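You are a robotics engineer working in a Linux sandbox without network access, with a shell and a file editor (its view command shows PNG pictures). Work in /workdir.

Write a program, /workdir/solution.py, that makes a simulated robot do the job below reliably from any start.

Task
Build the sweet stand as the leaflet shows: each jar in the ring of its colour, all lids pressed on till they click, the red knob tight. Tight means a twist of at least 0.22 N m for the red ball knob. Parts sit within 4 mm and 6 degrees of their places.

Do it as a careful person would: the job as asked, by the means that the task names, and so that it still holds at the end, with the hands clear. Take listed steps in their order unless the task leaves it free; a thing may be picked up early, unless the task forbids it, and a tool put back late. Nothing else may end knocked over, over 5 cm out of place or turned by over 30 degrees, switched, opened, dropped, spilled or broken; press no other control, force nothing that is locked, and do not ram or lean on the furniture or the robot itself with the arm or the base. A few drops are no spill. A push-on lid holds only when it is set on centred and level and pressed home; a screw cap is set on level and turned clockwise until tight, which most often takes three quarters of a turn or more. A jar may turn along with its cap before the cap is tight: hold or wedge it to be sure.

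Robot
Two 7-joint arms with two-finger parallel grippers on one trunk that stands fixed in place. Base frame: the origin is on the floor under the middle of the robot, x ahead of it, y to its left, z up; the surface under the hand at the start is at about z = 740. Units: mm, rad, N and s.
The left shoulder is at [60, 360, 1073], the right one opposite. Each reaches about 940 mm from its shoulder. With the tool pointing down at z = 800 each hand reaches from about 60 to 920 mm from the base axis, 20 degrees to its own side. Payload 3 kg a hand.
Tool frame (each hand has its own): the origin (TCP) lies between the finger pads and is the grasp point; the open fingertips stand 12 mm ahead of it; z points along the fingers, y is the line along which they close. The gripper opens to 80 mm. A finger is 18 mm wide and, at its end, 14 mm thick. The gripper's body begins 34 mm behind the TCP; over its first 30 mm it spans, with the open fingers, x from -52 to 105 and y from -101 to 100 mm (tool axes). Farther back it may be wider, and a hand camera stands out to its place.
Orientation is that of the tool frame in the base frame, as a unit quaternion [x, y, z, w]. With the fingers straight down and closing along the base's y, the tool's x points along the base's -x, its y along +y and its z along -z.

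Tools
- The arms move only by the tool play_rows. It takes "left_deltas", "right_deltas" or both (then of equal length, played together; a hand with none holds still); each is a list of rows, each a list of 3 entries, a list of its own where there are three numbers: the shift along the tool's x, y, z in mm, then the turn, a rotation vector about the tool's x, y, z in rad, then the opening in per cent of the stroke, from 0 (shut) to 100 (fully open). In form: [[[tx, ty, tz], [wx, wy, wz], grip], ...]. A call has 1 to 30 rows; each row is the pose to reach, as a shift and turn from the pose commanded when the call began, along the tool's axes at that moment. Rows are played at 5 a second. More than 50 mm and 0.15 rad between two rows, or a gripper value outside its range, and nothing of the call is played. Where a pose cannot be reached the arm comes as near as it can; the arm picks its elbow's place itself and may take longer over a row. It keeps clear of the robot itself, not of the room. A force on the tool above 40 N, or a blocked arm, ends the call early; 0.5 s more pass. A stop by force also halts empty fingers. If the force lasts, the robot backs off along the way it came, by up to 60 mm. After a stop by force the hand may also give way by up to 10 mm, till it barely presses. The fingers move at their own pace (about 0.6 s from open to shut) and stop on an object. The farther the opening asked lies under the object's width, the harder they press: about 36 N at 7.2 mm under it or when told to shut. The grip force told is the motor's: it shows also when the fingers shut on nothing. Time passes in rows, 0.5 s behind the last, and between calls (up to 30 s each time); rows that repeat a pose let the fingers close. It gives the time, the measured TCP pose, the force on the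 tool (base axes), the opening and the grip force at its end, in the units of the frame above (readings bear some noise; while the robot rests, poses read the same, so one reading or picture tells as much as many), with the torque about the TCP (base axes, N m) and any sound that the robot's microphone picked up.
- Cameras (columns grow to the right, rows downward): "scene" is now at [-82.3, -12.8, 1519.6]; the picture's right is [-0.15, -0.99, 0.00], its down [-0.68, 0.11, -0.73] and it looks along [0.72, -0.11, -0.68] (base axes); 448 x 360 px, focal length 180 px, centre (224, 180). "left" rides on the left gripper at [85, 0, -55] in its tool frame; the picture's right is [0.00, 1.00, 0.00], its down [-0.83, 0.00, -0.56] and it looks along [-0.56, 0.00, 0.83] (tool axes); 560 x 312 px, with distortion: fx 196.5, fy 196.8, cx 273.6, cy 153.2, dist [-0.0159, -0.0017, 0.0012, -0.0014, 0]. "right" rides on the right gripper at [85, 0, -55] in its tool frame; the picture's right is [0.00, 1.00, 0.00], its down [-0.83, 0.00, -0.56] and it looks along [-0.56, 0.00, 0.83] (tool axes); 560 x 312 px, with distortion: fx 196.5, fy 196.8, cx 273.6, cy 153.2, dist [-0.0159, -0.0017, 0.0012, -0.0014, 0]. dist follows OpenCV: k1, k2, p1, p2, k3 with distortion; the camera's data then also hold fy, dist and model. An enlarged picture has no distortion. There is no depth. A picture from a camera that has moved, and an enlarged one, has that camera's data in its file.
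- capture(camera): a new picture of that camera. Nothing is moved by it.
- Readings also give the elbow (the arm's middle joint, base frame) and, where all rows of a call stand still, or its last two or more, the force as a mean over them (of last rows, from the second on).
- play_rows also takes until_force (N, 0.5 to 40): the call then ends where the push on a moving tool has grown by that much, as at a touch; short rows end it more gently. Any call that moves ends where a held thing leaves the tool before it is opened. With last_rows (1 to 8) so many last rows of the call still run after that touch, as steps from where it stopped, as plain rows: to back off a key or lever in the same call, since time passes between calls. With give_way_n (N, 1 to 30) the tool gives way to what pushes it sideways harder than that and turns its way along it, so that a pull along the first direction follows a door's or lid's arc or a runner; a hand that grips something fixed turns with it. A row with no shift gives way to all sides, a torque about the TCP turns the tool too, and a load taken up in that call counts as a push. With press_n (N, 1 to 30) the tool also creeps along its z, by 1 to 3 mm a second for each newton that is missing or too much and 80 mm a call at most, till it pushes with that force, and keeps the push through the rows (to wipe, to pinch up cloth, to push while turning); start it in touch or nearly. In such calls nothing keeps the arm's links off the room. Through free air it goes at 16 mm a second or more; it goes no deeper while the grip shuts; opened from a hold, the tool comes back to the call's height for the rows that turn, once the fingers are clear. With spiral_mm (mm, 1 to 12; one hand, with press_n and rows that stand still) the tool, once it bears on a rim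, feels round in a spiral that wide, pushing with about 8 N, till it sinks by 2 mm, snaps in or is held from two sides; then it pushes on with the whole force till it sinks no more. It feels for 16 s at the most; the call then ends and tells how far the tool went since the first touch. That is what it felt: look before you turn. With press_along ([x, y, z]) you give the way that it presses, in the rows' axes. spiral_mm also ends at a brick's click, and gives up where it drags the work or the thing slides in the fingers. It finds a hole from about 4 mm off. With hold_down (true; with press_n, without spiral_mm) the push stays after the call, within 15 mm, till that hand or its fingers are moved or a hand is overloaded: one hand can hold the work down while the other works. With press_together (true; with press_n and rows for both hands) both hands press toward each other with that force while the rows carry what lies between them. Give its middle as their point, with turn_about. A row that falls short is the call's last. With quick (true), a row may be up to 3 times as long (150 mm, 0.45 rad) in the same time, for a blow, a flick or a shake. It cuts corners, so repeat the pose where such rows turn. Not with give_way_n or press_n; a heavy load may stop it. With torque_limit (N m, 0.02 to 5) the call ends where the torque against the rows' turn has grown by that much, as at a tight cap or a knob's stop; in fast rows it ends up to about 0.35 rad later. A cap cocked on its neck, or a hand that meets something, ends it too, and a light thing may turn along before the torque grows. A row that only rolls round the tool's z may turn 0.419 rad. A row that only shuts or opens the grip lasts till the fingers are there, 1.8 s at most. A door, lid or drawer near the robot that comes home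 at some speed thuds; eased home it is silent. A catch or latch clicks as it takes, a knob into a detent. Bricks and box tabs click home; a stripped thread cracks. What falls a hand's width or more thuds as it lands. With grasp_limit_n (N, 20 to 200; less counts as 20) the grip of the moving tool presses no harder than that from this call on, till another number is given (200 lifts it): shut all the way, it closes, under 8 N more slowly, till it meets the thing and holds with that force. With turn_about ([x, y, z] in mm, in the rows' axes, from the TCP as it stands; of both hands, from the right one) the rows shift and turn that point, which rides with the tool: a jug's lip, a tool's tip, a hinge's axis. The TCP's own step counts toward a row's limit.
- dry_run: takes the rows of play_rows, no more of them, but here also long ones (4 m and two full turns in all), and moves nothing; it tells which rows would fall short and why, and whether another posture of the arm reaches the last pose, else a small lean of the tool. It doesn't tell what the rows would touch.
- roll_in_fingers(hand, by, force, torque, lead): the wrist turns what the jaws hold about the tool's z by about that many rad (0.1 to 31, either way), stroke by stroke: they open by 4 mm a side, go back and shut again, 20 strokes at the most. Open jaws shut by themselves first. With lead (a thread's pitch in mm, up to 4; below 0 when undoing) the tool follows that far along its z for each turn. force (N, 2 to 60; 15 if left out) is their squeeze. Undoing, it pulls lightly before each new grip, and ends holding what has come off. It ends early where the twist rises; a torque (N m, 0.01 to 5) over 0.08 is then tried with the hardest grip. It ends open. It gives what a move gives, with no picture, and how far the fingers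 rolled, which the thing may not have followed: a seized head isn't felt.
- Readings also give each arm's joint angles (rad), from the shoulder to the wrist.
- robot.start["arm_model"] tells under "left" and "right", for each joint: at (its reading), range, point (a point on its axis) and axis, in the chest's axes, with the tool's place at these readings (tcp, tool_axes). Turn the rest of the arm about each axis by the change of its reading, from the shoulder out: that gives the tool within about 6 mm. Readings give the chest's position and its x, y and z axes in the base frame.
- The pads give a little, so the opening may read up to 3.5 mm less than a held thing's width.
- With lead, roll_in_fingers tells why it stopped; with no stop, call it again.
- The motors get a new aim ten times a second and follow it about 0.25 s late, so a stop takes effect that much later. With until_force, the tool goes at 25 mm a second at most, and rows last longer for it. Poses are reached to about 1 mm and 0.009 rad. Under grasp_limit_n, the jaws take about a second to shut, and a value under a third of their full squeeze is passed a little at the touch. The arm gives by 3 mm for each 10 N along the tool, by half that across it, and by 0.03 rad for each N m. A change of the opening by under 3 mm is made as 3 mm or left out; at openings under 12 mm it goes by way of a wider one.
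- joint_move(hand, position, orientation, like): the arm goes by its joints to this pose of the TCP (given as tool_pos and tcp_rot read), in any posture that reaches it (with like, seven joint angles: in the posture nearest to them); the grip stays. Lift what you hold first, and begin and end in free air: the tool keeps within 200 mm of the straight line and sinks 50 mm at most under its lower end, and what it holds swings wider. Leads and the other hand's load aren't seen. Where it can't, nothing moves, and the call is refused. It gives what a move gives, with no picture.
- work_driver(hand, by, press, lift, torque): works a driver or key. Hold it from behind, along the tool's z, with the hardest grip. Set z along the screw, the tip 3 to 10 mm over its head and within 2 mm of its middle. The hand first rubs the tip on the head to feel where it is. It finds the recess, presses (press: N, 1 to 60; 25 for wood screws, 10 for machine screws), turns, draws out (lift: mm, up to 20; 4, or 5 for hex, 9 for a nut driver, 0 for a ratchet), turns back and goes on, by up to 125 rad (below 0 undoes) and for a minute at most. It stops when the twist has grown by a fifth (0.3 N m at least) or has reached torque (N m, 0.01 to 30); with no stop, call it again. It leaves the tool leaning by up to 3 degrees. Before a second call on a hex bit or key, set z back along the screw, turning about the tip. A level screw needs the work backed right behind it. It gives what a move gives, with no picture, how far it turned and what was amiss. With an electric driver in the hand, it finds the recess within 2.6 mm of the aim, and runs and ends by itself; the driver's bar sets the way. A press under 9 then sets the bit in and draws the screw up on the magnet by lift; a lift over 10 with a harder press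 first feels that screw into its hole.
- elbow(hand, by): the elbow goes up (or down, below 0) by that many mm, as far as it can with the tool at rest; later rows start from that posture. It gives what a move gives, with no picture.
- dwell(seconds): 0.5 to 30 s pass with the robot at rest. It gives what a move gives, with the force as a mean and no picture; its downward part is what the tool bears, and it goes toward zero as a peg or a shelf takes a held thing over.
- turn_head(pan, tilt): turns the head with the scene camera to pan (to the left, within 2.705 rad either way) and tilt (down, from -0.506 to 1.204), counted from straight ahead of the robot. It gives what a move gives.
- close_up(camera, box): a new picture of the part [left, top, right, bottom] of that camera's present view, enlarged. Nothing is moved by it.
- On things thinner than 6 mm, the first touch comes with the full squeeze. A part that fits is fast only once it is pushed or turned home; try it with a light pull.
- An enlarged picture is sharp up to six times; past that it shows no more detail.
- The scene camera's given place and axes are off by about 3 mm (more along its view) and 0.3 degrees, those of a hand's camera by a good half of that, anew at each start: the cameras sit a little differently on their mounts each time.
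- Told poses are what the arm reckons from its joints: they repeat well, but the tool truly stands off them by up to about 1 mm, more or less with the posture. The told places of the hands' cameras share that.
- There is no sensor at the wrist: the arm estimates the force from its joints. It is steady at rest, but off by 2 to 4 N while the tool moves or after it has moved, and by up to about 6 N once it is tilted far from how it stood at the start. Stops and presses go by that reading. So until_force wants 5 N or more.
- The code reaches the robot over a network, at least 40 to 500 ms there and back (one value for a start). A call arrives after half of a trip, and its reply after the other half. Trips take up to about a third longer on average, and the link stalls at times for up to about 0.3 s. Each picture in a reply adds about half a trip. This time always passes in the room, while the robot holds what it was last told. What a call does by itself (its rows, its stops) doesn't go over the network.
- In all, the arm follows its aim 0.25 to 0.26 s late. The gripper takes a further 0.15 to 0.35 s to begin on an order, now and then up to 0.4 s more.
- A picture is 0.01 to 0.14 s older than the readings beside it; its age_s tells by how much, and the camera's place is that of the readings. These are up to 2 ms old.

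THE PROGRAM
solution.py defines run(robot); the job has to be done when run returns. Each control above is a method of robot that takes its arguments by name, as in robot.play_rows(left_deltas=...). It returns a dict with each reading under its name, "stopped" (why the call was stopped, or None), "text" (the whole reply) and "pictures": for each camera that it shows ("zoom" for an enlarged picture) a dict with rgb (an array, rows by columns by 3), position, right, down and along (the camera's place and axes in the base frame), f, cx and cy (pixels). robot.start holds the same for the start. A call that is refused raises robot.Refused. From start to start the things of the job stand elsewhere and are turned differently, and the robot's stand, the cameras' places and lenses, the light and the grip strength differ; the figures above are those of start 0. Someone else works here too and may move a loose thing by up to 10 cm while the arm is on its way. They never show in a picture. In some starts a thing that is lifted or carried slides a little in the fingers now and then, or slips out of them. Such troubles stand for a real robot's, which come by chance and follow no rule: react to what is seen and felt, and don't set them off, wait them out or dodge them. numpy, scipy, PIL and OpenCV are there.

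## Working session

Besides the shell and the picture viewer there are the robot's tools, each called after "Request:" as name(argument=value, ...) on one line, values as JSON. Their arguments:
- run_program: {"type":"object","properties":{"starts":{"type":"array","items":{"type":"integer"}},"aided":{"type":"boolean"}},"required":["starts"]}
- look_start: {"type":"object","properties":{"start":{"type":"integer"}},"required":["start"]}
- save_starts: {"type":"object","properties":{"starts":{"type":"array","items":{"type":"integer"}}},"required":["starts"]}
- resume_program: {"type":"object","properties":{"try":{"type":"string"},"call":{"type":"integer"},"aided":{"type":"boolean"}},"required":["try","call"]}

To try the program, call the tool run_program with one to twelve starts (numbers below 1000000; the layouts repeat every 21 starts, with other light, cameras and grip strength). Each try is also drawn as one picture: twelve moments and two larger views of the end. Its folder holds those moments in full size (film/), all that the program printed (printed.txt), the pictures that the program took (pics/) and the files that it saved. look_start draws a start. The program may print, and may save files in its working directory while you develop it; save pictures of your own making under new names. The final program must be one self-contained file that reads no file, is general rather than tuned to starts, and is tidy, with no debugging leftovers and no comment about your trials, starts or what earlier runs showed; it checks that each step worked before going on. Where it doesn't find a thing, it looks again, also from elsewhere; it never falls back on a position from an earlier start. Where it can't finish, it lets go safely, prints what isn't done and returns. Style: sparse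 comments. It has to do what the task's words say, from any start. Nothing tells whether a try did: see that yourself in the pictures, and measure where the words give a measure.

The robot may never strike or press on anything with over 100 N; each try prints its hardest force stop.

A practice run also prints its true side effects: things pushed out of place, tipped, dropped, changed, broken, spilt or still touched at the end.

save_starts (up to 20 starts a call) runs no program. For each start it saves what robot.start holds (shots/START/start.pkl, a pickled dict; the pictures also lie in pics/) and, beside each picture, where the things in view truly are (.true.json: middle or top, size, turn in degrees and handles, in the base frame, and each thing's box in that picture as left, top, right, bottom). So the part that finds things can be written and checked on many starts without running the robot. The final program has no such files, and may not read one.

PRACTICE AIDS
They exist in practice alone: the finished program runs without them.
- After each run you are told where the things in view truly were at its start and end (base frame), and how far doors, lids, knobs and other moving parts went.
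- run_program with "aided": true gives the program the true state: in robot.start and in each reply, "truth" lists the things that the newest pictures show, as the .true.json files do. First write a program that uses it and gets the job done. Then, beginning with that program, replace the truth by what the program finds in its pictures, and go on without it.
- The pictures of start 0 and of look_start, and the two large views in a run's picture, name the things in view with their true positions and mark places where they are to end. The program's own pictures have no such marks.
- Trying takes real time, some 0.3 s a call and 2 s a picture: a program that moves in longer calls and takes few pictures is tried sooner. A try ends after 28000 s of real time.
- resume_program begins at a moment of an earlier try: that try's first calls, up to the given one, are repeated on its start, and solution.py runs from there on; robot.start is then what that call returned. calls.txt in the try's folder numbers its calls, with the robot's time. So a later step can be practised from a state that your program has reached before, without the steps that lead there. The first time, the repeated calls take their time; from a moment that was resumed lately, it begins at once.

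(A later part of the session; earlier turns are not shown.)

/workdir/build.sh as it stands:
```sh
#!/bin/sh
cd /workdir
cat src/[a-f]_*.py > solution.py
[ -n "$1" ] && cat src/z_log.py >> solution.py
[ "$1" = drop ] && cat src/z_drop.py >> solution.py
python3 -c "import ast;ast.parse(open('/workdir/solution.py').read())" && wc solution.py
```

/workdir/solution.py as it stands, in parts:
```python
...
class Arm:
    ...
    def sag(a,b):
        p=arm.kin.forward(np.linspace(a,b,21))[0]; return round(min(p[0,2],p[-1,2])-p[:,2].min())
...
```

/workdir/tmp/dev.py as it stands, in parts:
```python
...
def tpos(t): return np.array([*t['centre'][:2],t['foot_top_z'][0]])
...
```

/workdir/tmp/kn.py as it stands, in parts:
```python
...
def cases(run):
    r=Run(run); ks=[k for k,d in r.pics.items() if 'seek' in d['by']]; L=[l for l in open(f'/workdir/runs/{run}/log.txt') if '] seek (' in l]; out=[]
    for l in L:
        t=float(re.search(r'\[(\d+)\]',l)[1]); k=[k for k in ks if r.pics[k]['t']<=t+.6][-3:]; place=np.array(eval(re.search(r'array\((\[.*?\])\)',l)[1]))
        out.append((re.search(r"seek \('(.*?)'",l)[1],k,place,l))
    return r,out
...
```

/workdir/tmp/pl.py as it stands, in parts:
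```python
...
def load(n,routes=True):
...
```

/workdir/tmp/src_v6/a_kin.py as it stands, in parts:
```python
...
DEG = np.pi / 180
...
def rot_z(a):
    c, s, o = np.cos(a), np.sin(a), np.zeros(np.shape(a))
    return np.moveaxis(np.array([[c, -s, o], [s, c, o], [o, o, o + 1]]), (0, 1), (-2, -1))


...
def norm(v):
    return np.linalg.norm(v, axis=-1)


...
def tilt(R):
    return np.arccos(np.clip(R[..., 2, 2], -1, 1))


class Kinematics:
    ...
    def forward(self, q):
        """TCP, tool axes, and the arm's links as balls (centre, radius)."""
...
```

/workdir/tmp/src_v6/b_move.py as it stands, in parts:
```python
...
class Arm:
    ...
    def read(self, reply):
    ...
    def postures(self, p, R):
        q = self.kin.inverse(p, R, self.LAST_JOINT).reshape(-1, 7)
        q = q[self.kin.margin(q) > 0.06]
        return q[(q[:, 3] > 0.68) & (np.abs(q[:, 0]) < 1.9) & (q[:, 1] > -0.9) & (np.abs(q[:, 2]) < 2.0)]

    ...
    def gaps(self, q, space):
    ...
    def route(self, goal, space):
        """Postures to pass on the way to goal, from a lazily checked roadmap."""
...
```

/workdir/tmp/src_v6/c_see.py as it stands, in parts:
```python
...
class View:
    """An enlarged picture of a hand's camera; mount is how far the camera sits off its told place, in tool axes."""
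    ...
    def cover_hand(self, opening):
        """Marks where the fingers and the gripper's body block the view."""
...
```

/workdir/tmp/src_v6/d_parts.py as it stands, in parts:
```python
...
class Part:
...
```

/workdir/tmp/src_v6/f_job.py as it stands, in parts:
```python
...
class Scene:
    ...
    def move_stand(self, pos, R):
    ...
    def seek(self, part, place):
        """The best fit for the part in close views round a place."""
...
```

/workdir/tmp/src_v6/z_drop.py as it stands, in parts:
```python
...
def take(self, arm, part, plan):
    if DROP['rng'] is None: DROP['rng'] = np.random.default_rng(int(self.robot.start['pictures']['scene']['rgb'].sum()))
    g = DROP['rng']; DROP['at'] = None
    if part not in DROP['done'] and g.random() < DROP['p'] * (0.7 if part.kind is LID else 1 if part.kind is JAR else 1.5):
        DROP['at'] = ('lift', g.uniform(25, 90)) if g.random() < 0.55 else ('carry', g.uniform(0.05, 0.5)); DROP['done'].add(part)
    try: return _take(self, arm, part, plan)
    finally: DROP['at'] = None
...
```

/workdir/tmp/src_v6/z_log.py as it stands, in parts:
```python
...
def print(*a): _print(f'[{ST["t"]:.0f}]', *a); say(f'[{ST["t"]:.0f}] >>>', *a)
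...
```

```bash
cd /workdir; kill -- -$(cat /tmp/bash_jobs.1000/d244cf664853/pid); export OPENBLAS_NUM_THREADS=1; cat tmp/pt.py; python3 tmp/pt.py <<'E'
@@ b_move.py
<<<<
            gap = np.where(tilt(R @ self.axes) < max(12 * DEG, tilt(self.R @ self.axes) + 8 * DEG), gap, -50)
        return gap, p
====
            gap = np.where(tilt(R @ self.axes) < max(12 * DEG, tilt(self.R @ self.axes) + 8 * DEG), gap, -50)
        return gap
>>>>
<<<<
        end_gap, end_p = self.gaps(ends, space)
        end_R = self.kin.forward(ends)[1]
====
        end_gap, (end_p, end_R, _, _) = self.gaps(ends, space), self.kin.forward(ends)
>>>>
<<<<
            gap, p = self.gaps(q, space)
            return (gap - np.minimum((end_gap - 2.5 + 0.12 * norm(p[..., None, :] - end_p)).min(-1), 20)).min()
====
            p, R, _, _ = self.kin.forward(q[..., None, :])
            moved = np.maximum(norm(p - end_p), 70 * norm(R[..., 1] - end_R[..., 1]))
            return (self.gaps(q, space) - np.minimum((end_gap - 2.5 + 0.12 * moved).min(-1), 20)).min()
>>>>
<<<<
    def travel(self, goal, space):
        path = self.route(goal, space)
====
    def travel(self, goal, space):
        """Follows the route in legs that bow little, since the robot bends those that sag."""
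        path = self.route(goal, space)
>>>>
<<<<
            length = norm(np.diff(self.kin.forward(np.array([a, b]))[0], axis=0))[0]
            n = int(max(length / 300, np.abs(b - a)[:6].max() / 1.2)) + 1
====
            track = self.kin.forward(np.linspace(a, b, 9))[0]
            bow = norm(track - np.linspace(track[0], track[-1], 9)).max()
            n = int(max(norm(track[-1] - track[0]) / 300, np.abs(b - a)[:6].max() / 1.2, np.sqrt(bow / 28))) + 1
>>>>
@@ f_job.py
<<<<
arm.gaps(postures[i], space)[0] > 10
====
arm.gaps(postures[i], space) > 10
>>>>
E
grep -n "gaps(" src/*.py; cat /tmp/bash_jobs.1000/d244cf664853/stdout | tail -3; cat tmp/o1.txt tmp/o2.txt | cut -c1-300; cp tmp/o1.txt tmp/o1_old.txt; cp tmp/o2.txt tmp/o2_old.txt
```

```text
"""stdin: '@@ file', then blocks '<<<<' old '====' new '>>>>'; in old, a line '....' stands for anything between."""
import sys,re
txt=sys.stdin.read(); files={}
for sec in re.split(r'^@@ ',txt,flags=re.M)[1:]:
    name,body=sec.split('\n',1); path='/workdir/src/'+name.strip()
    s=files.get(path) or open(path).read()
    for old,new in re.findall(r'^<<<<\n(.*?)^====\n(.*?)^>>>>$',body,flags=re.M|re.S):
        if '....\n' in old:
            a,b=old.split('....\n'); a=a.rstrip('\n'); b=b.rstrip('\n'); assert s.count(a)==1,(name,a,s.count(a))
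            i=s.index(a); j=s.index(b,i); s=s[:i]+new+s[j:]
        else:
            o,n=old[:-1],new[:-1]
            if not new: o=old
            assert s.count(o)==1,(name,o,s.count(o)); s=s.replace(o,n)
    files[path]=s
for p,s in files.items(): open(p,'w').write(s)
print('patched',len(files))
patched 2
src/b_move.py:201:    def gaps(self, q, space):
src/b_move.py:214:        end_gap, (end_p, end_R, _, _) = self.gaps(ends, space), self.kin.forward(ends)
src/b_move.py:223:            return (self.gaps(q, space) - np.minimum((end_gap - 2.5 + 0.12 * moved).min(-1), 20)).min()
src/f_job.py:54:            if np.isfinite(cost[i]) and arm.gaps(postures[i], space) > 10:
src/f_job.py:54:            if np.isfinite(cost[i]) and arm.gaps(postures[i], space)[0] > 10:
tmp/pl2.py:10:        g,p=self.gaps(np.array([self.q,goal]),space)
tmp/q2.py:15:g,p=arm.gaps(qs,job.space(arm,k))
0 75s ['l long sleeve h113 (0, -5)>(0, -40) c0.0 @[600, -60]', 'l short sleeve h37 (0, -20)>(0, -40) c0.5 @[600, -60]', 'l knob h16 (20, -60)>(20, -65) c0.4 @[600, -60]']
1 79s ['l long sleeve h113 (0, -10)>(0, -35) c0.0 @[620, 20]', 'l short sleeve h37 (10, -15)>(10, -30) c0.6 @[620, 20]', 'l knob h16 (30, -55)>(30, 25) c0.2 @[620, 20]']
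2 60s ['l red jar h71.5 (0, -55)>(0, -65) c0.1 @[700, 20]', 'l long sleeve h113 (0, -5)>(0, -30) c0.1 @[640, 20]', 'l knob h16 (20, -65)>(20, 35) c0.2 @[640, 20]']
3 77s ['l long sleeve h113 (0, 0)>(0, -15) c0.2 @[620, 20]', 'l short sleeve h37 (0, -10)>(0, -25) c0.5 @[620, 20]', 'l knob h16 (20, -70)>(20, -35) c0.2 @[620, 20]']
4 94s ['l green jar h71.5 (0, -50)>(0, -75) c0.0 @[620, -60]', 'r blue jar h71.5 (35, 70)>(35, -60) c2.5', 'l long sleeve h113 (0, -5)>(0, -40) c0.0 @[620, -60]', 'l short sleeve h37 (10, -15)>(10, -40) c0.6 @[620, -60]', 'l knob h16 (20, -45)>(20, -60) c0.6 @[620, -60]', 'l white jar h71.5 (0, -10)
5 104s ['l red jar h71.5 (0, -10)>(0, -25) c0.0 @[700, 60]', 'l blue jar h71.5 (0, -50)>(0, -60) c0.0 @[700, 60]', 'l long sleeve h113 (0, -10)>(0, -45) c0.0 @[600, -40]', 'l short sleeve h37 (0, -55)>(0, -65) c0.5 @[600, -40]', 'l knob h16 (20, -50)>(20, -60) c0.3 @[600, -40]', 'l white jar h71.5 (
6 76s ['l long sleeve h113 (0, -10)>(0, -35) c0.0 @[620, 20]', 'l short sleeve h37 (10, -20)>(10, -30) c0.6 @[620, 20]', 'l knob h16 (10, 15)>(10, 30) c0.2 @[620, 20]']
11 77s ['l red jar h71.5 (0, -50)>(0, -75) c0.0 @[600, -100]', 'l long sleeve h113 (0, -15)>(0, -40) c0.0 @[620, 20]', 'l short sleeve h37 (10, -35)>(10, -30) c0.6 @[620, 20]', 'l knob h16 (20, -65)>(20, 35) c0.2 @[620, 20]']
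12 66s ['l red jar h71.5 (10, -50)>(10, -75) c0.0 @[600, -100]', 'l long sleeve h113 (0, -10)>(0, -35) c0.0 @[620, 0]', 'r short sleeve h37 (0, 160)>(0, 115) c2.1', 'l knob h16 (10, 5)>(10, 40) c0.2 @[620, 20]']
13 74s ['l long sleeve h113 (0, -10)>(0, -35) c0.0 @[620, 0]', 'l short sleeve h37 (0, -20)>(0, -35) c0.6 @[620, 0]', 'l knob h16 (20, -35)>(20, -45) c0.1 @[620, 20]']
14 71s ['l long sleeve h113 (0, -10)>(0, -35) c0.2 @[620, 20]', 'l short sleeve h37 (10, -20)>(10, -35) c0.6 @[620, 20]', 'l knob h16 (30, -65)>(30, 25) c0.3 @[620, 20]']
15 90s ['l long sleeve h113 (20, -10)>(20, -35) c0.1 @[680, 20]', 'l short sleeve h37 (30, -20)>(30, -45) c0.8 @[680, 20]', 'l knob h16 (-20, 105)>(-20, 60) c0.6 @[680, 20]', 'l white jar h71.5 (0, -10)>(0, -30) c0.0 @[680, 20]']
16 74s ['l long sleeve h113 (0, -10)>(0, -35) c0.2 @[620, 20]', 'l short sleeve h37 (0, -5)>(0, -30) c0.5 @[620, 20]', 'l knob h16 (10, -140)>(10, -120) c1.4 @[640, 20]']
17 86s ['l long sleeve h113 (0, -15)>(0, -35) c0.0 @[620, 0]', 'l short sleeve h37 (20, -50)>(20, -30) c0.6 @[620, 0]', 'l knob h16 (30, -60)>(30, -35) c0.9 @[620, 0]', 'r purple jar h71.5 (10, 100)>(10, -20) c2.5', 'l white jar h71.5 (10, -15)>(10, -30) c0.0 @[620, 0]']
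```

```bash
cd /workdir; export OPENBLAS_NUM_THREADS=1; (nohup python3 tmp/pl.py 0 1 2 3 4 5 6 7 8 9 10 11 12 13 14 15 16 17 18 19 20 > tmp/o1.txt 2>&1 &) ; cat tmp/kn.py
```

```text
"""knob searches, offline"""
exec(open('/workdir/tmp/pl.py').read())
import re
def cases(run):
    r=Run(run); ks=[k for k,d in r.pics.items() if 'seek' in d['by']]; L=[l for l in open(f'/workdir/runs/{run}/log.txt') if '] seek (' in l]; out=[]
    for l in L:
        t=float(re.search(r'\[(\d+)\]',l)[1]); k=[k for k in ks if r.pics[k]['t']<=t+.6][-3:]; place=np.array(eval(re.search(r'array\((\[.*?\])\)',l)[1]))
        out.append((re.search(r"seek \('(.*?)'",l)[1],k,place,l))
    return r,out
if sys.argv[0].endswith('kn.py'):
  out=[]
  for run in sys.argv[2:]:
    r,C=cases(run); job=load(int(run.split('start')[1])%21)
    for what,p in [s for s in steps(job) if s[0]!='draw'][:13]:
        c,seat,sup=goal(job,what,p); q=c[0]; q.pos,q.R,q.on_stand,q.fitted=seat,job.base.R,True,True
    for name,ks,place,l in [c for c in C if c[0]=='knob'][:9]:
        V=[View(r.pic(k),r.pics[k]['mount']) for k in ks]; [v.cover_hand(r.pics[k]['opening']) for v,k in zip(V,ks)]
        it=iter(V); job.inspect=lambda *a:next(it); t0=time.time(); f=job.seek(job.knob,place)
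        print(len(out),run,ks[0],f.pos,round(tilt(f.R)/DEG),round(f.share,2),f.points,'| was',l.split('->')[1].split(')')[1],f'{time.time()-t0:.0f}s',flush=True)
        ims=[]
        for v,k in zip(V,ks):
            p=r.pic(k); im=overlay(p,v,[(job.knob.outline,f.pos,f.R)],3); c=v.project(job.knob.middle(f))*3; s=3*v.f*28/norm(v.eye-f.pos)
            ims.append(cv2.warpAffine(im,np.array([[65/s,0,65-c[0]*65/s],[0,65/s,65-c[1]*65/s]]),(130,130),flags=cv2.INTER_AREA))
        out.append(np.hstack(ims))
  mont(out,4,sys.argv[1],range(len(out)))
```

```bash
cd /workdir; export OPENBLAS_NUM_THREADS=1; cat > tmp/sk.py <<'E'
"""non-knob searches, offline, scene from logged truth"""
exec(open('/workdir/tmp/kn.py').read())
def truth_scene(job,r,k):
    latest={}
    for n in range(1,k+3):
        for t in r.pics.get(n,{}).get('truth',[]):
            latest[t['name'],t.get('id',0)]=t
    return latest
out=[]
for run in sys.argv[2:]:
    r,C=cases(run); job=load(int(run.split('start')[1])%21)
    for name,ks,place,l in [c for c in C if c[0]!='knob']:
        # standing parts from the truth seen up to here
        T=[t for k in ks for t in r.pics[k]['truth']]
        for p in job.parts:
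            if p.kind not in (BASE,ROD): p.pos=None
        lids=iter(job.lids); seen=[]
        for t in T:
            P=tpos(t)
            if any(t['name']==n and norm(P-q)<3 for n,q in seen): continue
            seen.append((t['name'],P))
            if 'base' in t['name']: job.move_stand(P,rot_z((t['yaw']+90)*DEG)); continue
            p=next(lids) if 'lid' in t['name'] else job.tier if 'tier' in t['name'] else job.long if 'long' in t['name'] else job.short if 'short' in t['name'] else job.jars.get(t['name'].split()[0]) if 'jar' in t['name'] else None
            if p is None or t['tilt']>5: continue
            p.pos,p.R=P,rot_z((t['yaw']+90)*DEG) if p is job.tier else np.eye(3)
        was=np.array(eval(re.findall(r'array\((\[.*?\])\)',l)[1]))
        if name=='lid':
            for q in job.lids:
                if q.pos is not None and norm(q.pos-was)<12: q.pos=None
            part=Part('lid',LID)
        else: part=[p for p in job.parts if p.name==name][0]
        part.seat=None
        V=[View(r.pic(k),r.pics[k]['mount']) for k in ks]; [v.cover_hand(r.pics[k]['opening']) for v,k in zip(V,ks)]
        it=iter(V); job.inspect=lambda *a:next(it); t0=time.time(); f=job.seek(part,place)
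        print(len(out),run,name,ks[0],f.pos.round(),round(tilt(f.R)/DEG),round(f.share,2),f.points,'| was',was.round(),l.split('->')[1].split(')')[1],f'{time.time()-t0:.0f}s',flush=True); out.append(0)
E
timeout 550 python3 tmp/sk.py x 027_start63 027_start67 027_start72 027_start77 028_start67 028_start72 028_start81 028_start83
```

```text
0 027_start63 green jar 23 [712.  29. 744.] 2 0.7 363 | was [712.  29. 744.] , 2, 0.7, 363 4s
1 027_start63 yellow jar 42 [609.  70. 771.] 91 0.57 423 | was [609.  70. 771.] , 91, 0.57, 423 4s
2 027_start63 yellow jar 56 [647.  46. 771.] 89 0.63 422 | was [647.  46. 770.] , 89, 0.64, 270 4s
3 027_start63 purple jar 59 [618. 194. 744.] 5 0.35 184 | was [619. 196. 745.] , 9, 0.33, 186 15s
4 027_start63 purple jar 62 [644. 187. 771.] 89 0.68 418 | was [644. 187. 771.] , 89, 0.69, 414 4s
5 027_start63 yellow jar 76 [761.  81. 770.] 90 0.63 425 | was [761.  81. 770.] , 90, 0.63, 425 3s
6 027_start63 orange jar 90 [601.  28. 742.] 1 0.7 364 | was [601.  28. 742.] , 1, 0.7, 364 3s
7 027_start63 yellow jar 93 [760.  80. 772.] 90 0.67 426 | was [760.  80. 772.] , 90, 0.67, 426 3s
8 027_start63 purple jar 96 [644. 187. 770.] 89 0.73 423 | was [644. 187. 770.] , 89, 0.74, 419 3s
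9 027_start63 yellow jar 102 [699.  81. 741.] 1 0.59 364 | was [700.  82. 740.] , 1, 0.71, 365 3s
10 027_start63 purple jar 135 [645. 188. 771.] 89 0.7 429 | was [645. 188. 771.] , 89, 0.7, 429 3s
11 027_start63 lid 138 [ 650. -417.  744.] 2 0.76 208 | was [ 794. -386.  770.] , 143, 0.71, 416 3s
12 027_start63 lid 144 [687.  76. 744.] 3 0.77 294 | was [687.  76. 744.] , 3, 0.77, 294 4s
13 027_start63 upper tier 185 [ 759. -513.  745.] 1 0.83 1201 | was [ 759. -513.  745.] , 1, 0.83, 1201 9s
14 027_start63 purple jar 188 [645. 188. 771.] 89 0.7 429 | was [645. 188. 771.] , 89, 0.7, 429 3s
15 027_start63 purple jar 219 [645. 188. 771.] 89 0.68 429 | was [645. 188. 770.] , 89, 0.68, 429 3s
16 027_start63 purple jar 242 [639. 192. 771.] 90 0.64 430 | was [639. 192. 771.] , 90, 0.64, 430 3s
17 027_start63 purple jar 248 [642.  59. 742.] 1 0.74 365 | was [642.  59. 742.] , 1, 0.74, 365 3s
18 027_start63 white jar 267 [694. 197. 769.] 89 0.63 409 | was [694. 197. 770.] , 89, 0.63, 409 3s
19 027_start63 white jar 273 [638.  59. 743.] 1 0.7 364 | was [638.  59. 743.] , 1, 0.7, 364 3s
20 027_start63 pink jar 292 [590. -63. 738.] 1 0.63 362 | was [590. -63. 741.] , 1, 0.65, 365 3s
21 027_start63 lid 313 [ 597. -339.  745.] 2 0.76 303 | was [ 597. -339.  745.] , 2, 0.76, 303 3s
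22 027_start67 lid 63 [ 673. -333.  744.] 3 0.78 305 | was [ 673. -334.  744.] , 3, 0.78, 305 4s
23 027_start67 long sleeve 86 [810. 190. 743.] 0 0.88 345 | was [810. 190. 743.] , 0, 0.88, 345 5s
24 027_start67 short sleeve 119 [ 621. -131.  750.] 91 0.65 259 | was [ 621. -131.  750.] , 91, 0.65, 259 3s
25 027_start67 short sleeve 131 [ 615. -131.  749.] 89 0.59 259 | was [ 615. -131.  749.] , 89, 0.59, 259 12s
26 027_start67 short sleeve 143 [ 621. -132.  750.] 90 0.6 259 | was [ 621. -132.  750.] , 90, 0.6, 259 9s
27 027_start67 short sleeve 155 [624. -71. 749.] 91 0.6 259 | was [624. -71. 750.] , 91, 0.6, 259 12s
28 027_start67 short sleeve 167 [ 621. -132.  750.] 90 0.64 259 | was [ 621. -132.  750.] , 90, 0.64, 259 3s
29 027_start72 blue jar 41 [610. -50. 766.] 90 0.67 428 | was [610. -50. 766.] , 90, 0.65, 414 3s
30 027_start72 blue jar 53 [610. -51. 766.] 89 0.67 419 | was [610. -51. 766.] , 89, 0.67, 408 3s
31 027_start72 blue jar 70 [610. -50. 767.] 89 0.65 429 | was [610. -50. 767.] , 89, 0.65, 429 3s
32 027_start72 blue jar 82 [610. -50. 766.] 89 0.67 429 | was [610. -50. 766.] , 89, 0.67, 429 3s
33 027_start72 blue jar 94 [610. -50. 766.] 89 0.66 429 | was [610. -50. 766.] , 89, 0.66, 429 3s
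34 027_start72 blue jar 106 [610. -50. 766.] 90 0.65 429 | was [610. -50. 766.] , 90, 0.65, 429 3s
35 027_start72 blue jar 118 [610. -51. 767.] 89 0.68 429 | was [610. -51. 766.] , 89, 0.68, 429 3s
36 027_start77 long sleeve 80 [822. 178. 743.] 0 0.87 345 | was [822. 178. 743.] , 0, 0.87, 345 5s
37 027_start77 upper tier 105 [ 757. -565.  744.] 0 0.84 1200 | was [ 757. -565.  744.] , 0, 0.84, 1200 8s
38 027_start77 purple jar 142 [613. 145. 742.] 2 0.73 364 | was [612. 146. 741.] , 1, 0.7, 364 3s
39 027_start77 white jar 161 [727. 215. 743.] 1 0.66 364 | was [727. 215. 743.] , 1, 0.66, 364 3s
40 027_start77 lid 189 [ 644. -510.  769.] 142 0.87 396 | was [ 644. -510.  769.] , 142, 0.87, 397 4s
41 027_start77 lid 195 [620.  51. 745.] 2 0.71 294 | was [620.  51. 745.] , 2, 0.71, 294 3s
42 027_start77 lid 213 [ 558. -251.  740.] 1 0.85 305 | was [ 558. -251.  740.] , 1, 0.85, 305 4s
43 028_start67 lid 70 [ 626. -582.  744.] 2 0.77 305 | was [ 626. -582.  744.] , 2, 0.77, 305 4s
44 028_start67 lid 92 [ 684. -327.  744.] 2 0.75 304 | was [ 684. -327.  744.] , 2, 0.75, 304 4s
45 028_start67 upper tier 122 [ 772. -506.  743.] 0 0.85 1200 | was [ 772. -506.  743.] , 0, 0.85, 1200 8s
46 028_start67 upper tier 137 [ 772. -506.  743.] 0 0.85 1202 | was [ 772. -506.  743.] , 0, 0.85, 1202 8s
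47 028_start67 short sleeve 157 [786.  50. 743.] 0 0.89 299 | was [786.  50. 743.] , 0, 0.88, 301 3s
48 028_start72 green jar 23 [718.  65. 741.] 1 0.58 362 | was [719.  65. 740.] , 1, 0.57, 362 3s
49 028_start72 long sleeve 86 [830. 291. 743.] 0 0.89 345 | was [830. 291. 743.] , 0, 0.89, 345 5s
50 028_start72 upper tier 111 [ 787. -501.  744.] 0 0.86 1204 | was [ 787. -501.  744.] , 0, 0.86, 1204 9s
51 028_start72 short sleeve 131 [826.  90. 742.] 0 0.91 303 | was [826.  90. 742.] , 0, 0.91, 303 3s
52 028_start81 blue jar 38 [611. 256. 744.] 1 0.7 365 | was [611. 256. 744.] , 1, 0.7, 365 4s
53 028_start81 upper tier 93 [ 761. -507.  743.] 0 0.83 1201 | was [ 761. -507.  743.] , 0, 0.83, 1201 10s
54 028_start83 red jar 33 [781. 146. 741.] 1 0.71 364 | was [781. 146. 741.] , 1, 0.71, 364 3s
55 028_start83 blue jar 72 [637. 173. 743.] 0 0.62 367 | was [637. 173. 743.] , 0, 0.62, 367 3s
56 028_start83 lid 96 [ 881. -415.  744.] 3 0.72 305 | was [ 881. -415.  744.] , 3, 0.72, 305 4s
57 028_start83 lid 118 [ 637. -480.  743.] 2 0.68 286 | was [ 708. -455.  744.] , 2, 0.76, 304 5s
```

```bash
cd /workdir; sed -i "s/DROP\['p'\] \* (0.7 if part.kind is LID else 1 if part.kind is JAR else 1.5)/(0.08 if part.kind is LID else 0.1 if part.kind is JAR else 0.8 if part.kind is KNOB else 0.2)/" src/z_drop.py; grep -n "g.random() <" src/z_drop.py | cut -c1-200; ./build.sh drop
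```

```text
10:    if part not in DROP['done'] and g.random() < (0.08 if part.kind is LID else 0.1 if part.kind is JAR else 0.8 if part.kind is KNOB else 0.2):
11:        DROP['at'] = ('lift', g.uniform(25, 90)) if g.random() < 0.55 else ('carry', g.uniform(0.05, 0.5)); DROP['done'].add(part)
 1794 11747 90955 solution.py
```

Request:
run_program(starts=[64,65,66,68], aided=true)

```text
start 64: the program ran to its end; ended at 1677 s after 855 calls; force stops 0; side effects: none; picture: runs/031_start64/film.png
truly, at the start (base frame, mm): sweet stand base middle [778.0, -209.0, 874.0], turned -93.0 degrees; red sweet jar middle [718.0, 141.0, 781.0], turned 105.0 degrees; yellow sweet jar middle [604.0, 70.0, 781.0], turned 24.0 degrees; green sweet jar middle [765.0, -11.0, 781.0], turned 89.0 degrees; blue sweet jar middle [611.0, 222.0, 781.0], turned 10.0 degrees; orange sweet jar middle [601.0, -6.0, 781.0], turned 86.0 degrees; pink sweet jar middle [714.0, 65.0, 781.0], turned -177.0 degrees; purple sweet jar middle [608.0, 146.0, 781.0], turned -115.0 degrees; white sweet jar middle [721.0, 217.0, 781.0], turned 173.0 degrees; long spacer sleeve middle [831.0, 212.0, 806.0], turned -3.0 degrees; short spacer sleeve middle [811.0, 116.0, 774.0], turned -52.0 degrees; upper tier middle [777.0, -557.0, 764.0], turned -90.0 degrees; jar lid middle [595.0, -386.0, 758.0], turned 0.0 degrees; jar lid middle [675.0, -386.0, 758.0], turned 0.0 degrees; jar lid middle [755.0, -386.0, 758.0], turned 0.0 degrees; jar lid middle [842.0, -397.0, 758.0], turned 54.0 degrees
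truly, at the end (base frame, mm): sweet stand base middle [778.0, -209.0, 874.0], turned -93.0 degrees; red sweet jar middle [704.0, -205.0, 813.0], turned 75.0 degrees; yellow sweet jar middle [752.0, -280.0, 813.0], turned 4.0 degrees; green sweet jar middle [838.0, -256.0, 813.0], turned 139.0 degrees; blue sweet jar middle [843.0, -167.0, 813.0], turned -175.0 degrees; orange sweet jar middle [760.0, -135.0, 813.0], turned 21.0 degrees; pink sweet jar middle [750.0, -250.0, 943.0], turned -172.0 degrees; purple sweet jar middle [831.0, -211.0, 943.0], turned 170.0 degrees; white sweet jar middle [755.0, -163.0, 943.0], turned 84.0 degrees; long spacer sleeve middle [778.0, -209.0, 838.0], turned -78.0 degrees; short spacer sleeve middle [778.0, -210.0, 971.0], turned -95.0 degrees; upper tier middle [778.0, -208.0, 921.0], turned -94.0 degrees; jar lid middle [750.0, -250.0, 986.0], turned 60.0 degrees; jar lid middle [760.0, -135.0, 856.0], turned 83.0 degrees; jar lid middle [752.0, -280.0, 856.0], turned -10.0 degrees; jar lid middle [838.0, -256.0, 856.0], turned 74.0 degrees
[360] setback: the lid slipped out
[427] setback: the lid is not where it was
[650] setback: the long sleeve slipped out
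[857] setback: the short sleeve slipped out
[1042] setback: the knob slipped out
[1372] setback: the purple jar slipped out
[1677] The stand is built.
[1677] cpu 145

start 65: the program ran to its end; ended at 1816 s after 838 calls; force stops 0; side effects: none; picture: runs/031_start65/film.png
truly, at the start (base frame, mm): sweet stand base middle [723.0, -204.0, 874.0], turned -91.0 degrees; red sweet jar middle [820.0, 140.0, 781.0], turned 105.0 degrees; yellow sweet jar middle [611.0, 70.0, 781.0], turned 24.0 degrees; green sweet jar middle [719.0, -9.0, 781.0], turned 11.0 degrees; blue sweet jar middle [616.0, 222.0, 781.0], turned 11.0 degrees; orange sweet jar middle [609.0, -6.0, 781.0], turned 87.0 degrees; pink sweet jar middle [693.0, 119.0, 781.0], turned -174.0 degrees; purple sweet jar middle [614.0, 146.0, 781.0], turned -114.0 degrees; white sweet jar middle [726.0, 219.0, 781.0], turned 174.0 degrees; long spacer sleeve middle [836.0, 216.0, 806.0], turned -2.0 degrees; short spacer sleeve middle [789.0, 66.0, 774.0], turned -152.0 degrees; upper tier middle [774.0, -569.0, 764.0], turned -94.0 degrees; jar lid middle [561.0, -131.0, 754.0], turned 91.0 degrees; jar lid middle [643.0, -387.0, 758.0], turned -113.0 degrees; jar lid middle [764.0, -397.0, 758.0], turned -4.0 degrees; jar lid middle [844.0, -402.0, 758.0], turned -4.0 degrees
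truly, at the end (base frame, mm): sweet stand base middle [723.0, -204.0, 874.0], turned -91.0 degrees; red sweet jar middle [648.0, -202.0, 813.0], turned 56.0 degrees; yellow sweet jar middle [699.0, -275.0, 813.0], turned 4.0 degrees; green sweet jar middle [785.0, -249.0, 813.0], turned 71.0 degrees; blue sweet jar middle [786.0, -160.0, 813.0], turned -140.0 degrees; orange sweet jar middle [702.0, -130.0, 813.0], turned 26.0 degrees; pink sweet jar middle [696.0, -247.0, 943.0], turned -169.0 degrees; purple sweet jar middle [775.0, -204.0, 943.0], turned -89.0 degrees; white sweet jar middle [700.0, -158.0, 943.0], turned 94.0 degrees; long spacer sleeve middle [723.0, -204.0, 838.0], turned 8.0 degrees; short spacer sleeve middle [723.0, -203.0, 971.0], turned -168.0 degrees; upper tier middle [723.0, -203.0, 921.0], turned -92.0 degrees; jar lid middle [700.0, -158.0, 986.0], turned 16.0 degrees; jar lid middle [702.0, -130.0, 856.0], turned -68.0 degrees; jar lid middle [699.0, -275.0, 856.0], turned 61.0 degrees; jar lid middle [785.0, -249.0, 856.0], turned -4.0 degrees
[156] setback: the red jar is not where it was
[271] setback: the blue jar slipped out
[374] setback: the blue jar slipped out
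[783] setback: the long sleeve slipped out
[1059] setback: the short sleeve slipped out
[1225] ['heard: thud']
[1228] setback: the knob slipped out
[1816] The stand is built.
[1816] cpu 107

start 66: the program ran to its end; ended at 1386 s after 737 calls; force stops 0; side effects: none; picture: runs/031_start66/film.png
truly, at the start (base frame, mm): sweet stand base middle [750.0, -199.0, 874.0], turned -95.0 degrees; red sweet jar middle [726.0, 152.0, 781.0], turned 104.0 degrees; yellow sweet jar middle [611.0, 83.0, 781.0], turned 23.0 degrees; green sweet jar middle [717.0, 0.0, 781.0], turned 9.0 degrees; blue sweet jar middle [620.0, 235.0, 781.0], turned 9.0 degrees; orange sweet jar middle [607.0, 7.0, 781.0], turned 85.0 degrees; pink sweet jar middle [721.0, 76.0, 781.0], turned -178.0 degrees; purple sweet jar middle [616.0, 159.0, 781.0], turned -116.0 degrees; white sweet jar middle [730.0, 228.0, 781.0], turned 172.0 degrees; long spacer sleeve middle [840.0, 221.0, 806.0], turned -3.0 degrees; short spacer sleeve middle [797.0, 178.0, 774.0], turned -121.0 degrees; upper tier middle [779.0, -559.0, 764.0], turned -89.0 degrees; jar lid middle [555.0, -249.0, 754.0], turned 142.0 degrees; jar lid middle [673.0, -390.0, 758.0], turned 1.0 degrees; jar lid middle [750.0, -413.0, 758.0], turned -83.0 degrees; jar lid middle [833.0, -387.0, 758.0], turned 1.0 degrees
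truly, at the end (base frame, mm): sweet stand base middle [750.0, -199.0, 874.0], turned -95.0 degrees; red sweet jar middle [676.0, -192.0, 813.0], turned 74.0 degrees; yellow sweet jar middle [722.0, -269.0, 813.0], turned 4.0 degrees; green sweet jar middle [808.0, -248.0, 813.0], turned 50.0 degrees; blue sweet jar middle [817.0, -160.0, 813.0], turned 179.0 degrees; orange sweet jar middle [734.0, -124.0, 813.0], turned 111.0 degrees; pink sweet jar middle [720.0, -240.0, 943.0], turned -178.0 degrees; purple sweet jar middle [802.0, -204.0, 943.0], turned -165.0 degrees; white sweet jar middle [729.0, -150.0, 943.0], turned 81.0 degrees; long spacer sleeve middle [750.0, -200.0, 838.0], turned 11.0 degrees; short spacer sleeve middle [750.0, -199.0, 971.0], turned -158.0 degrees; upper tier middle [750.0, -199.0, 921.0], turned -96.0 degrees; jar lid middle [720.0, -240.0, 986.0], turned 177.0 degrees; jar lid middle [817.0, -160.0, 856.0], turned -99.0 degrees; jar lid middle [722.0, -269.0, 856.0], turned -27.0 degrees; jar lid middle [808.0, -248.0, 856.0], turned 21.0 degrees
[313] setback: the lid slipped out
[798] ['heard: thud']
[800] setback: the knob slipped out
[1141] setback: the white jar slipped out
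[1386] The stand is built.
[1386] cpu 106

start 68: the program ran to its end; ended at 1395 s after 769 calls; force stops 0; side effects: none; picture: runs/031_start68/film.png
truly, at the start (base frame, mm): sweet stand base middle [732.0, -143.0, 874.0], turned -92.0 degrees; red sweet jar middle [689.0, 259.0, 781.0], turned 29.0 degrees; yellow sweet jar middle [605.0, 112.0, 781.0], turned 26.0 degrees; green sweet jar middle [715.0, 36.0, 781.0], turned 13.0 degrees; blue sweet jar middle [605.0, 264.0, 781.0], turned 12.0 degrees; orange sweet jar middle [605.0, 36.0, 781.0], turned 89.0 degrees; pink sweet jar middle [686.0, 161.0, 781.0], turned 12.0 degrees; purple sweet jar middle [605.0, 188.0, 781.0], turned -112.0 degrees; white sweet jar middle [792.0, 201.0, 781.0], turned 5.0 degrees; long spacer sleeve middle [825.0, 264.0, 806.0], turned 0.0 degrees; short spacer sleeve middle [787.0, 130.0, 774.0], turned 97.0 degrees; upper tier middle [760.0, -510.0, 764.0], turned -89.0 degrees; jar lid middle [574.0, -195.0, 754.0], turned -94.0 degrees; jar lid middle [600.0, -347.0, 758.0], turned 99.0 degrees; jar lid middle [734.0, -340.0, 758.0], turned 1.0 degrees; jar lid middle [814.0, -338.0, 758.0], turned 1.0 degrees
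truly, at the end (base frame, mm): sweet stand base middle [732.0, -143.0, 874.0], turned -92.0 degrees; red sweet jar middle [657.0, -140.0, 813.0], turned -5.0 degrees; yellow sweet jar middle [707.0, -214.0, 813.0], turned -9.0 degrees; green sweet jar middle [793.0, -189.0, 813.0], turned -12.0 degrees; blue sweet jar middle [795.0, -100.0, 813.0], turned -170.0 degrees; orange sweet jar middle [711.0, -70.0, 813.0], turned 124.0 degrees; pink sweet jar middle [705.0, -186.0, 943.0], turned -8.0 degrees; purple sweet jar middle [785.0, -144.0, 943.0], turned -82.0 degrees; white sweet jar middle [707.0, -96.0, 943.0], turned -95.0 degrees; long spacer sleeve middle [732.0, -143.0, 838.0], turned -63.0 degrees; short spacer sleeve middle [732.0, -143.0, 971.0], turned 82.0 degrees; upper tier middle [732.0, -142.0, 921.0], turned -92.0 degrees; jar lid middle [785.0, -144.0, 986.0], turned 51.0 degrees; jar lid middle [707.0, -96.0, 986.0], turned 49.0 degrees; jar lid middle [707.0, -214.0, 856.0], turned -24.0 degrees; jar lid middle [793.0, -189.0, 856.0], turned 16.0 degrees
[188] setback: the orange jar is not where it was
[555] setback: the upper tier slipped out
[784] setback: the knob slipped out
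[1307] ['heard: thud']
[1309] setback: the lid slipped out
[1394] The stand is built.
[1394] cpu 119
```

```bash
cd /workdir; cut -c1-330 tmp/o1.txt; for s in 64 65 66 68; do echo == $s; grep -n "STOP\|refused\|INJECT\|search\|rolled\|>>>" runs/031_start$s/log.txt | cut -c1-230; done
```

```text
0 77s ['l long sleeve h113 (0, -5)>(0, -40) c0.0 @[600, -60]', 'l short sleeve h37 (0, -20)>(0, -40) c0.5 @[600, -60]', 'l knob h16 (20, -60)>(20, -65) c0.4 @[600, -60]']
1 72s ['l long sleeve h113 (0, -10)>(0, -35) c0.0 @[620, 20]', 'l short sleeve h37 (10, -15)>(10, -30) c0.6 @[620, 20]', 'l knob h16 (30, -55)>(30, 25) c0.2 @[620, 20]']
2 59s ['l red jar h71.5 (0, -55)>(0, -65) c0.1 @[700, 20]', 'l long sleeve h113 (0, -5)>(0, -30) c0.1 @[640, 20]', 'l knob h16 (20, -65)>(20, 35) c0.2 @[640, 20]']
3 81s ['l long sleeve h113 (0, 0)>(0, -15) c0.2 @[620, 20]', 'l short sleeve h37 (0, -10)>(0, -25) c0.5 @[620, 20]', 'l knob h16 (20, -70)>(20, -35) c0.2 @[620, 20]']
4 99s ['l green jar h71.5 (0, -50)>(0, -75) c0.0 @[620, -60]', 'r blue jar h71.5 (35, 70)>(35, -60) c2.5', 'l long sleeve h113 (0, -5)>(0, -40) c0.0 @[620, -60]', 'l short sleeve h37 (10, -15)>(10, -40) c0.6 @[620, -60]', 'l knob h16 (20, -45)>(20, -60) c0.6 @[620, -60]', 'l white jar h71.5 (0, -10)>(0, -45) c0.0 @[620, -60]']
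5 110s ['l red jar h71.5 (0, -10)>(0, -25) c0.0 @[700, 60]', 'l blue jar h71.5 (0, -50)>(0, -60) c0.0 @[700, 60]', 'l long sleeve h113 (0, -10)>(0, -45) c0.0 @[600, -40]', 'l short sleeve h37 (0, -55)>(0, -65) c0.5 @[600, -40]', 'l knob h16 (20, -50)>(20, -60) c0.3 @[600, -40]', 'l white jar h71.5 (0, -15)>(0, -35) c0.0 @[620, 6
6 79s ['l long sleeve h113 (0, -10)>(0, -35) c0.0 @[620, 20]', 'l short sleeve h37 (10, -20)>(10, -30) c0.6 @[620, 20]', 'l knob h16 (10, 15)>(10, 30) c0.2 @[620, 20]']
7 60s ['l long sleeve h113 (0, -5)>(0, -30) c0.0 @[620, 0]', 'r short sleeve h37 (20, 15)>(20, 5) c2.1', 'l knob h16 (0, -80)>(0, 45) c0.0 @[620, 0]']
8 99s ['l pink jar h71.5 (0, -25)>(0, 0) c0.0 @[700, 80]', 'r knob h16 (-40, -145)>(-40, -160) c3.6 @[660, -80]', 'l long sleeve h113 (20, -10)>(20, -35) c0.1 @[640, 20]', 'l short sleeve h37 (30, -15)>(30, -10) c0.7 @[640, 20]', 'l white jar h71.5 (0, -5)>(0, -35) c0.0 @[660, -80]']
9 89s ['l blue jar h71.5 (0, -50)>(0, -75) c0.0 @[620, -40]', 'l long sleeve h113 (0, 0)>(0, -35) c0.0 @[620, -40]', 'l short sleeve h37 (10, 0)>(10, -15) c0.6 @[620, -40]', 'l knob h16 (0, -75)>(0, -60) c0.0 @[620, -40]', 'r purple jar h71.5 (10, 105)>(10, 25) c3.2', 'l white jar h71.5 (0, -5)>(0, -40) c0.0 @[620, -40]']
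10 101s ['l long sleeve h113 (0, -10)>(0, -35) c0.0 @[620, 0]', 'l short sleeve h37 (0, -35)>(0, -95) c0.6 @[620, 0]', 'l knob h16 (30, -65)>(30, -35) c0.2 @[620, 20]', 'l purple jar h71.5 (0, -20)>(0, -40) c0.0 @[620, 20]', 'l white jar h71.5 (0, -15)>(0, -35) c0.0 @[620, 20]']
11 79s ['l red jar h71.5 (0, -50)>(0, -75) c0.0 @[600, -100]', 'l long sleeve h113 (0, -15)>(0, -40) c0.0 @[620, 20]', 'l short sleeve h37 (10, -35)>(10, -30) c0.6 @[620, 20]', 'l knob h16 (20, -65)>(20, 35) c0.2 @[620, 20]']
12 63s ['l red jar h71.5 (10, -50)>(10, -75) c0.0 @[600, -100]', 'l long sleeve h113 (0, -10)>(0, -35) c0.0 @[620, 0]', 'r short sleeve h37 (0, 160)>(0, 115) c2.1', 'l knob h16 (10, 5)>(10, 40) c0.2 @[620, 20]']
13 68s ['l long sleeve h113 (0, -10)>(0, -35) c0.0 @[620, 0]', 'l short sleeve h37 (0, -20)>(0, -35) c0.6 @[620, 0]', 'l knob h16 (20, -35)>(20, -45) c0.1 @[620, 20]']
14 71s ['l long sleeve h113 (0, -10)>(0, -35) c0.2 @[620, 20]', 'l short sleeve h37 (10, -20)>(10, -35) c0.6 @[620, 20]', 'l knob h16 (30, -65)>(30, 25) c0.3 @[620, 20]']
15 79s ['l long sleeve h113 (20, -10)>(20, -35) c0.1 @[680, 20]', 'l short sleeve h37 (30, -20)>(30, -45) c0.8 @[680, 20]', 'l knob h16 (-20, 105)>(-20, 60) c0.6 @[680, 20]', 'l white jar h71.5 (0, -10)>(0, -30) c0.0 @[680, 20]']
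16 68s ['l long sleeve h113 (0, -10)>(0, -35) c0.2 @[620, 20]', 'l short sleeve h37 (0, -5)>(0, -30) c0.5 @[620, 20]', 'l knob h16 (10, -140)>(10, -120) c1.4 @[640, 20]']
17 81s ['l long sleeve h113 (0, -15)>(0, -35) c0.0 @[620, 0]', 'l short sleeve h37 (20, -50)>(20, -30) c0.6 @[620, 0]', 'l knob h16 (30, -60)>(30, -35) c0.9 @[620, 0]', 'r purple jar h71.5 (10, 100)>(10, -20) c2.5', 'l white jar h71.5 (10, -15)>(10, -30) c0.0 @[620, 0]']
18 79s ['r blue jar h71.5 (35, 115)>(35, -65) c2.3', 'l long sleeve h113 (0, -10)>(0, -40) c0.0 @[600, -60]', 'l short sleeve h37 (0, -10)>(0, -40) c0.5 @[600, -60]', 'l knob h16 (20, 10)>(20, -20) c0.1 @[600, -60]', 'r purple jar h71.5 (10, 95)>(10, 20) c2.8', 'l white jar h71.5 (0, -10)>(0, -40) c0.0 @[600, -60]']
19 76s ['l long sleeve h113 (20, -10)>(20, -30) c0.1 @[680, 20]', 'l short sleeve h37 (20, -5)>(20, -35) c1.1 @[680, 20]', 'l knob h16 (30, 0)>(30, 25) c0.5 @[680, 20]', 'l white jar h71.5 (0, -10)>(0, -30) c0.0 @[680, 20]']
20 109s ['r orange jar h71.5 (0, 30)>(0, 35) c0.0 @[660, 80]', 'l pink jar h71.5 (0, -25)>(0, -25) c0.0 @[740, 100]', 'r knob h16 (-40, -150)>(-40, -130) c1.1 @[660, 0]', 'l long sleeve h113 (10, -10)>(10, -45) c0.1 @[660, -100]', 'l purple jar h71.5 (20, -5)>(20, -25) c0.1 @[680, 20]', 'l white jar h71.5 (0, -10)>(0, -30) c0.0 
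== 64
102:[356] INJECT drop lid right [ 674.2 -386.3  787.8]
103:[360] >>> setback: the lid slipped out
106:  [415] search ('lid', array([ 674.6, -384.9,  744. ]), 0, (array([ 674., -386.,  744.]), 90.0, 0)) cpu 4.3
110:[427] >>> setback: the lid is not where it was
113:  [480] search ('lid', array([ 752.3, -415.5,  744. ]), 0, (array([ 752., -416.,  744.]), 138.0, 0)) cpu 4.6
150:[647] INJECT drop long sleeve right [621.3  19.1 771.2]
151:[650] >>> setback: the long sleeve slipped out
154:  [703] search ('long sleeve', array([622.,  20., 744.]), 0, (array([622.,  20., 744.]), 62.0, 0)) cpu 4.6
186:[853] INJECT drop short sleeve left [810.5 117.1 795.6]
187:[857] >>> setback: the short sleeve slipped out
190:  [912] search ('short sleeve', array([810.3, 116.6, 744. ]), 0, (array([811., 117., 744.]), 38.0, 0)) cpu 2.7
229:[1038] INJECT drop knob left [812.9 -10.  824.5]
230:[1042] >>> setback: the knob slipped out
233:  [1095] search ('knob', array([813.5, -10.1, 744. ]), 0, None) cpu 1.6
261:    ! 1271.4 ['fingers rolled: 17.628'] [778.3, -209.6, 1028.1] 48.8 ['run', 'build', 'g', 'tighten', 'call']
262:    ! 1346.7 ['fingers rolled: 13.509', 'stopped: the twist at the wrist rose to the torque asked for'] [778.4, -209.6, 1025.5] 48.8 ['run', 'build', 'g', 'tighten', 'call']
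263:    ! STOP 1346.7 the twist at the wrist rose to the torque asked for [778.4, -209.6, 1025.5] [-1.8, 0.3, 2.5] ['run', 'build', 'g', 'tighten', 'call']
268:[1368] INJECT drop purple jar right [607.5 146.2 811.9]
269:[1372] >>> setback: the purple jar slipped out
272:  [1441] search ('purple jar', array([607.4, 146.9, 744. ]), 0, (array([608., 147., 744.]), -25.0, 0)) cpu 3.6
345:[1677] >>> The stand is built.
346:[1677] >>> cpu 145
== 65
34:[156] >>> setback: the red jar is not where it was
53:[267] INJECT drop blue jar right [616.1 222.3 784.8]
54:[271] >>> setback: the blue jar slipped out
57:  [342] search ('blue jar', array([615.9, 221.6, 744. ]), 0, (array([616., 222., 744.]), 101.0, 0)) cpu 3.3
62:    ! STOP 372.2 stopped in row 5 (right hand): the held thing left the tool; the commanded pose is now the measured one [615.8, 219.6, 859.3] [-1.4, 0.7, -2.0] ['back_out', 'back_out', 'slide', 'play', 'call']
63:[374] >>> setback: the blue jar slipped out
66:  [441] search ('blue jar', array([614.4, 221.7, 744. ]), 0, (array([615., 222., 744.]), 100.0, 0)) cpu 3.7
150:[779] INJECT drop long sleeve left [835.3 215.3 790.5]
151:[783] >>> setback: the long sleeve slipped out
154:  [846] search ('long sleeve', array([835.3, 215.3, 744. ]), 0, (array([835., 216., 744.]), 88.0, 0)) cpu 4.5
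192:[1055] INJECT drop short sleeve right [788.2  65.1 822. ]
193:[1059] >>> setback: the short sleeve slipped out
196:  [1131] search ('short sleeve', array([788.9,  65.5, 744. ]), 0, (array([789.,  66., 744.]), -62.0, 0)) cpu 2.6
230:[1224] INJECT drop knob left [785.4   0.3 836.6]
232:[1225] >>> ['heard: thud']
233:[1228] >>> setback: the knob slipped out
236:  [1289] search ('knob', array([784.3,   0.4, 744. ]), 0, None) cpu 1.3
271:    ! 1476.6 ['fingers rolled: 17.453'] [722.8, -203.8, 1029.8] 48.8 ['run', 'build', 'g', 'tighten', 'call']
272:    ! 1550.1 ['fingers rolled: 13.526', 'stopped: the twist at the wrist rose to the torque asked for'] [722.9, -203.0, 1025.8] 49.0 ['run', 'build', 'g', 'tighten', 'call']
273:    ! STOP 1550.1 the twist at the wrist rose to the torque asked for [722.9, -203.0, 1025.8] [0.0, 1.0, -0.4] ['run', 'build', 'g', 'tighten', 'call']
360:[1816] >>> The stand is built.
361:[1816] >>> cpu 107
== 66
86:[309] INJECT drop lid right [ 667.6 -464.6  795.7]
87:[313] >>> setback: the lid slipped out
90:  [361] search ('lid', array([ 666.9, -464.9,  744. ]), 0, None) cpu 3.7
211:[796] INJECT drop knob left [800.4  11.2 834.5]
213:[798] >>> ['heard: thud']
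214:[800] >>> setback: the knob slipped out
217:  [845] search ('knob', array([800.2,   8.3, 744. ]), 0, None) cpu 1.4
241:    ! 1012.1 ['fingers rolled: 17.453'] [750.4, -199.3, 1030.6] 50.5 ['run', 'build', 'g', 'tighten', 'call']
242:    ! 1087.1 ['fingers rolled: 13.509', 'stopped: the twist at the wrist rose to the torque asked for'] [750.3, -198.8, 1029.2] 49.8 ['run', 'build', 'g', 'tighten', 'call']
243:    ! STOP 1087.1 the twist at the wrist rose to the torque asked for [750.3, -198.8, 1029.2] [-0.7, -0.3, 0.5] ['run', 'build', 'g', 'tighten', 'call']
259:[1138] INJECT drop white jar right [729.6 227.3 806.5]
260:[1141] >>> setback: the white jar slipped out
263:  [1198] search ('white jar', array([727. , 227.8, 741.3]), 4, (array([730., 228., 744.]), 262.0, 0)) cpu 3.3
325:[1386] >>> The stand is built.
326:[1386] >>> cpu 106
== 68
62:[188] >>> setback: the orange jar is not where it was
164:[551] INJECT drop upper tier right [ 778.7 -460.1  893.5]
165:[555] >>> setback: the upper tier slipped out
168:  [606] search ('upper tier', array([ 777.6, -460.2,  748.3]), 4, (array([ 777., -461.,  744.]), -1.0, 4)) cpu 6.6
234:[781] INJECT drop knob left [824.7  36.7 795.2]
235:[784] >>> setback: the knob slipped out
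238:  [828] search ('knob', array([823.8,  36.2, 744. ]), 0, None) cpu 1.4
268:    ! 994.0 ['fingers rolled: 17.453'] [731.8, -141.5, 1027.9] 48.7 ['run', 'build', 'g', 'tighten', 'call']
269:    ! 1066.8 ['fingers rolled: 13.509', 'stopped: the twist at the wrist rose to the torque asked for'] [731.7, -142.8, 1025.9] 48.8 ['run', 'build', 'g', 'tighten', 'call']
270:    ! STOP 1066.8 the twist at the wrist rose to the torque asked for [731.7, -142.8, 1025.9] [-1.3, -0.2, 0.8] ['run', 'build', 'g', 'tighten', 'call']
347:[1305] INJECT drop lid right [ 611.7 -367.7  877.5]
349:[1307] >>> ['heard: thud']
350:[1309] >>> setback: the lid slipped out
353:  [1358] search ('lid', array([ 611.1, -367.3,  744. ]), 0, None) cpu 4.5
365:[1394] >>> The stand is built.
366:[1394] >>> cpu 119
```

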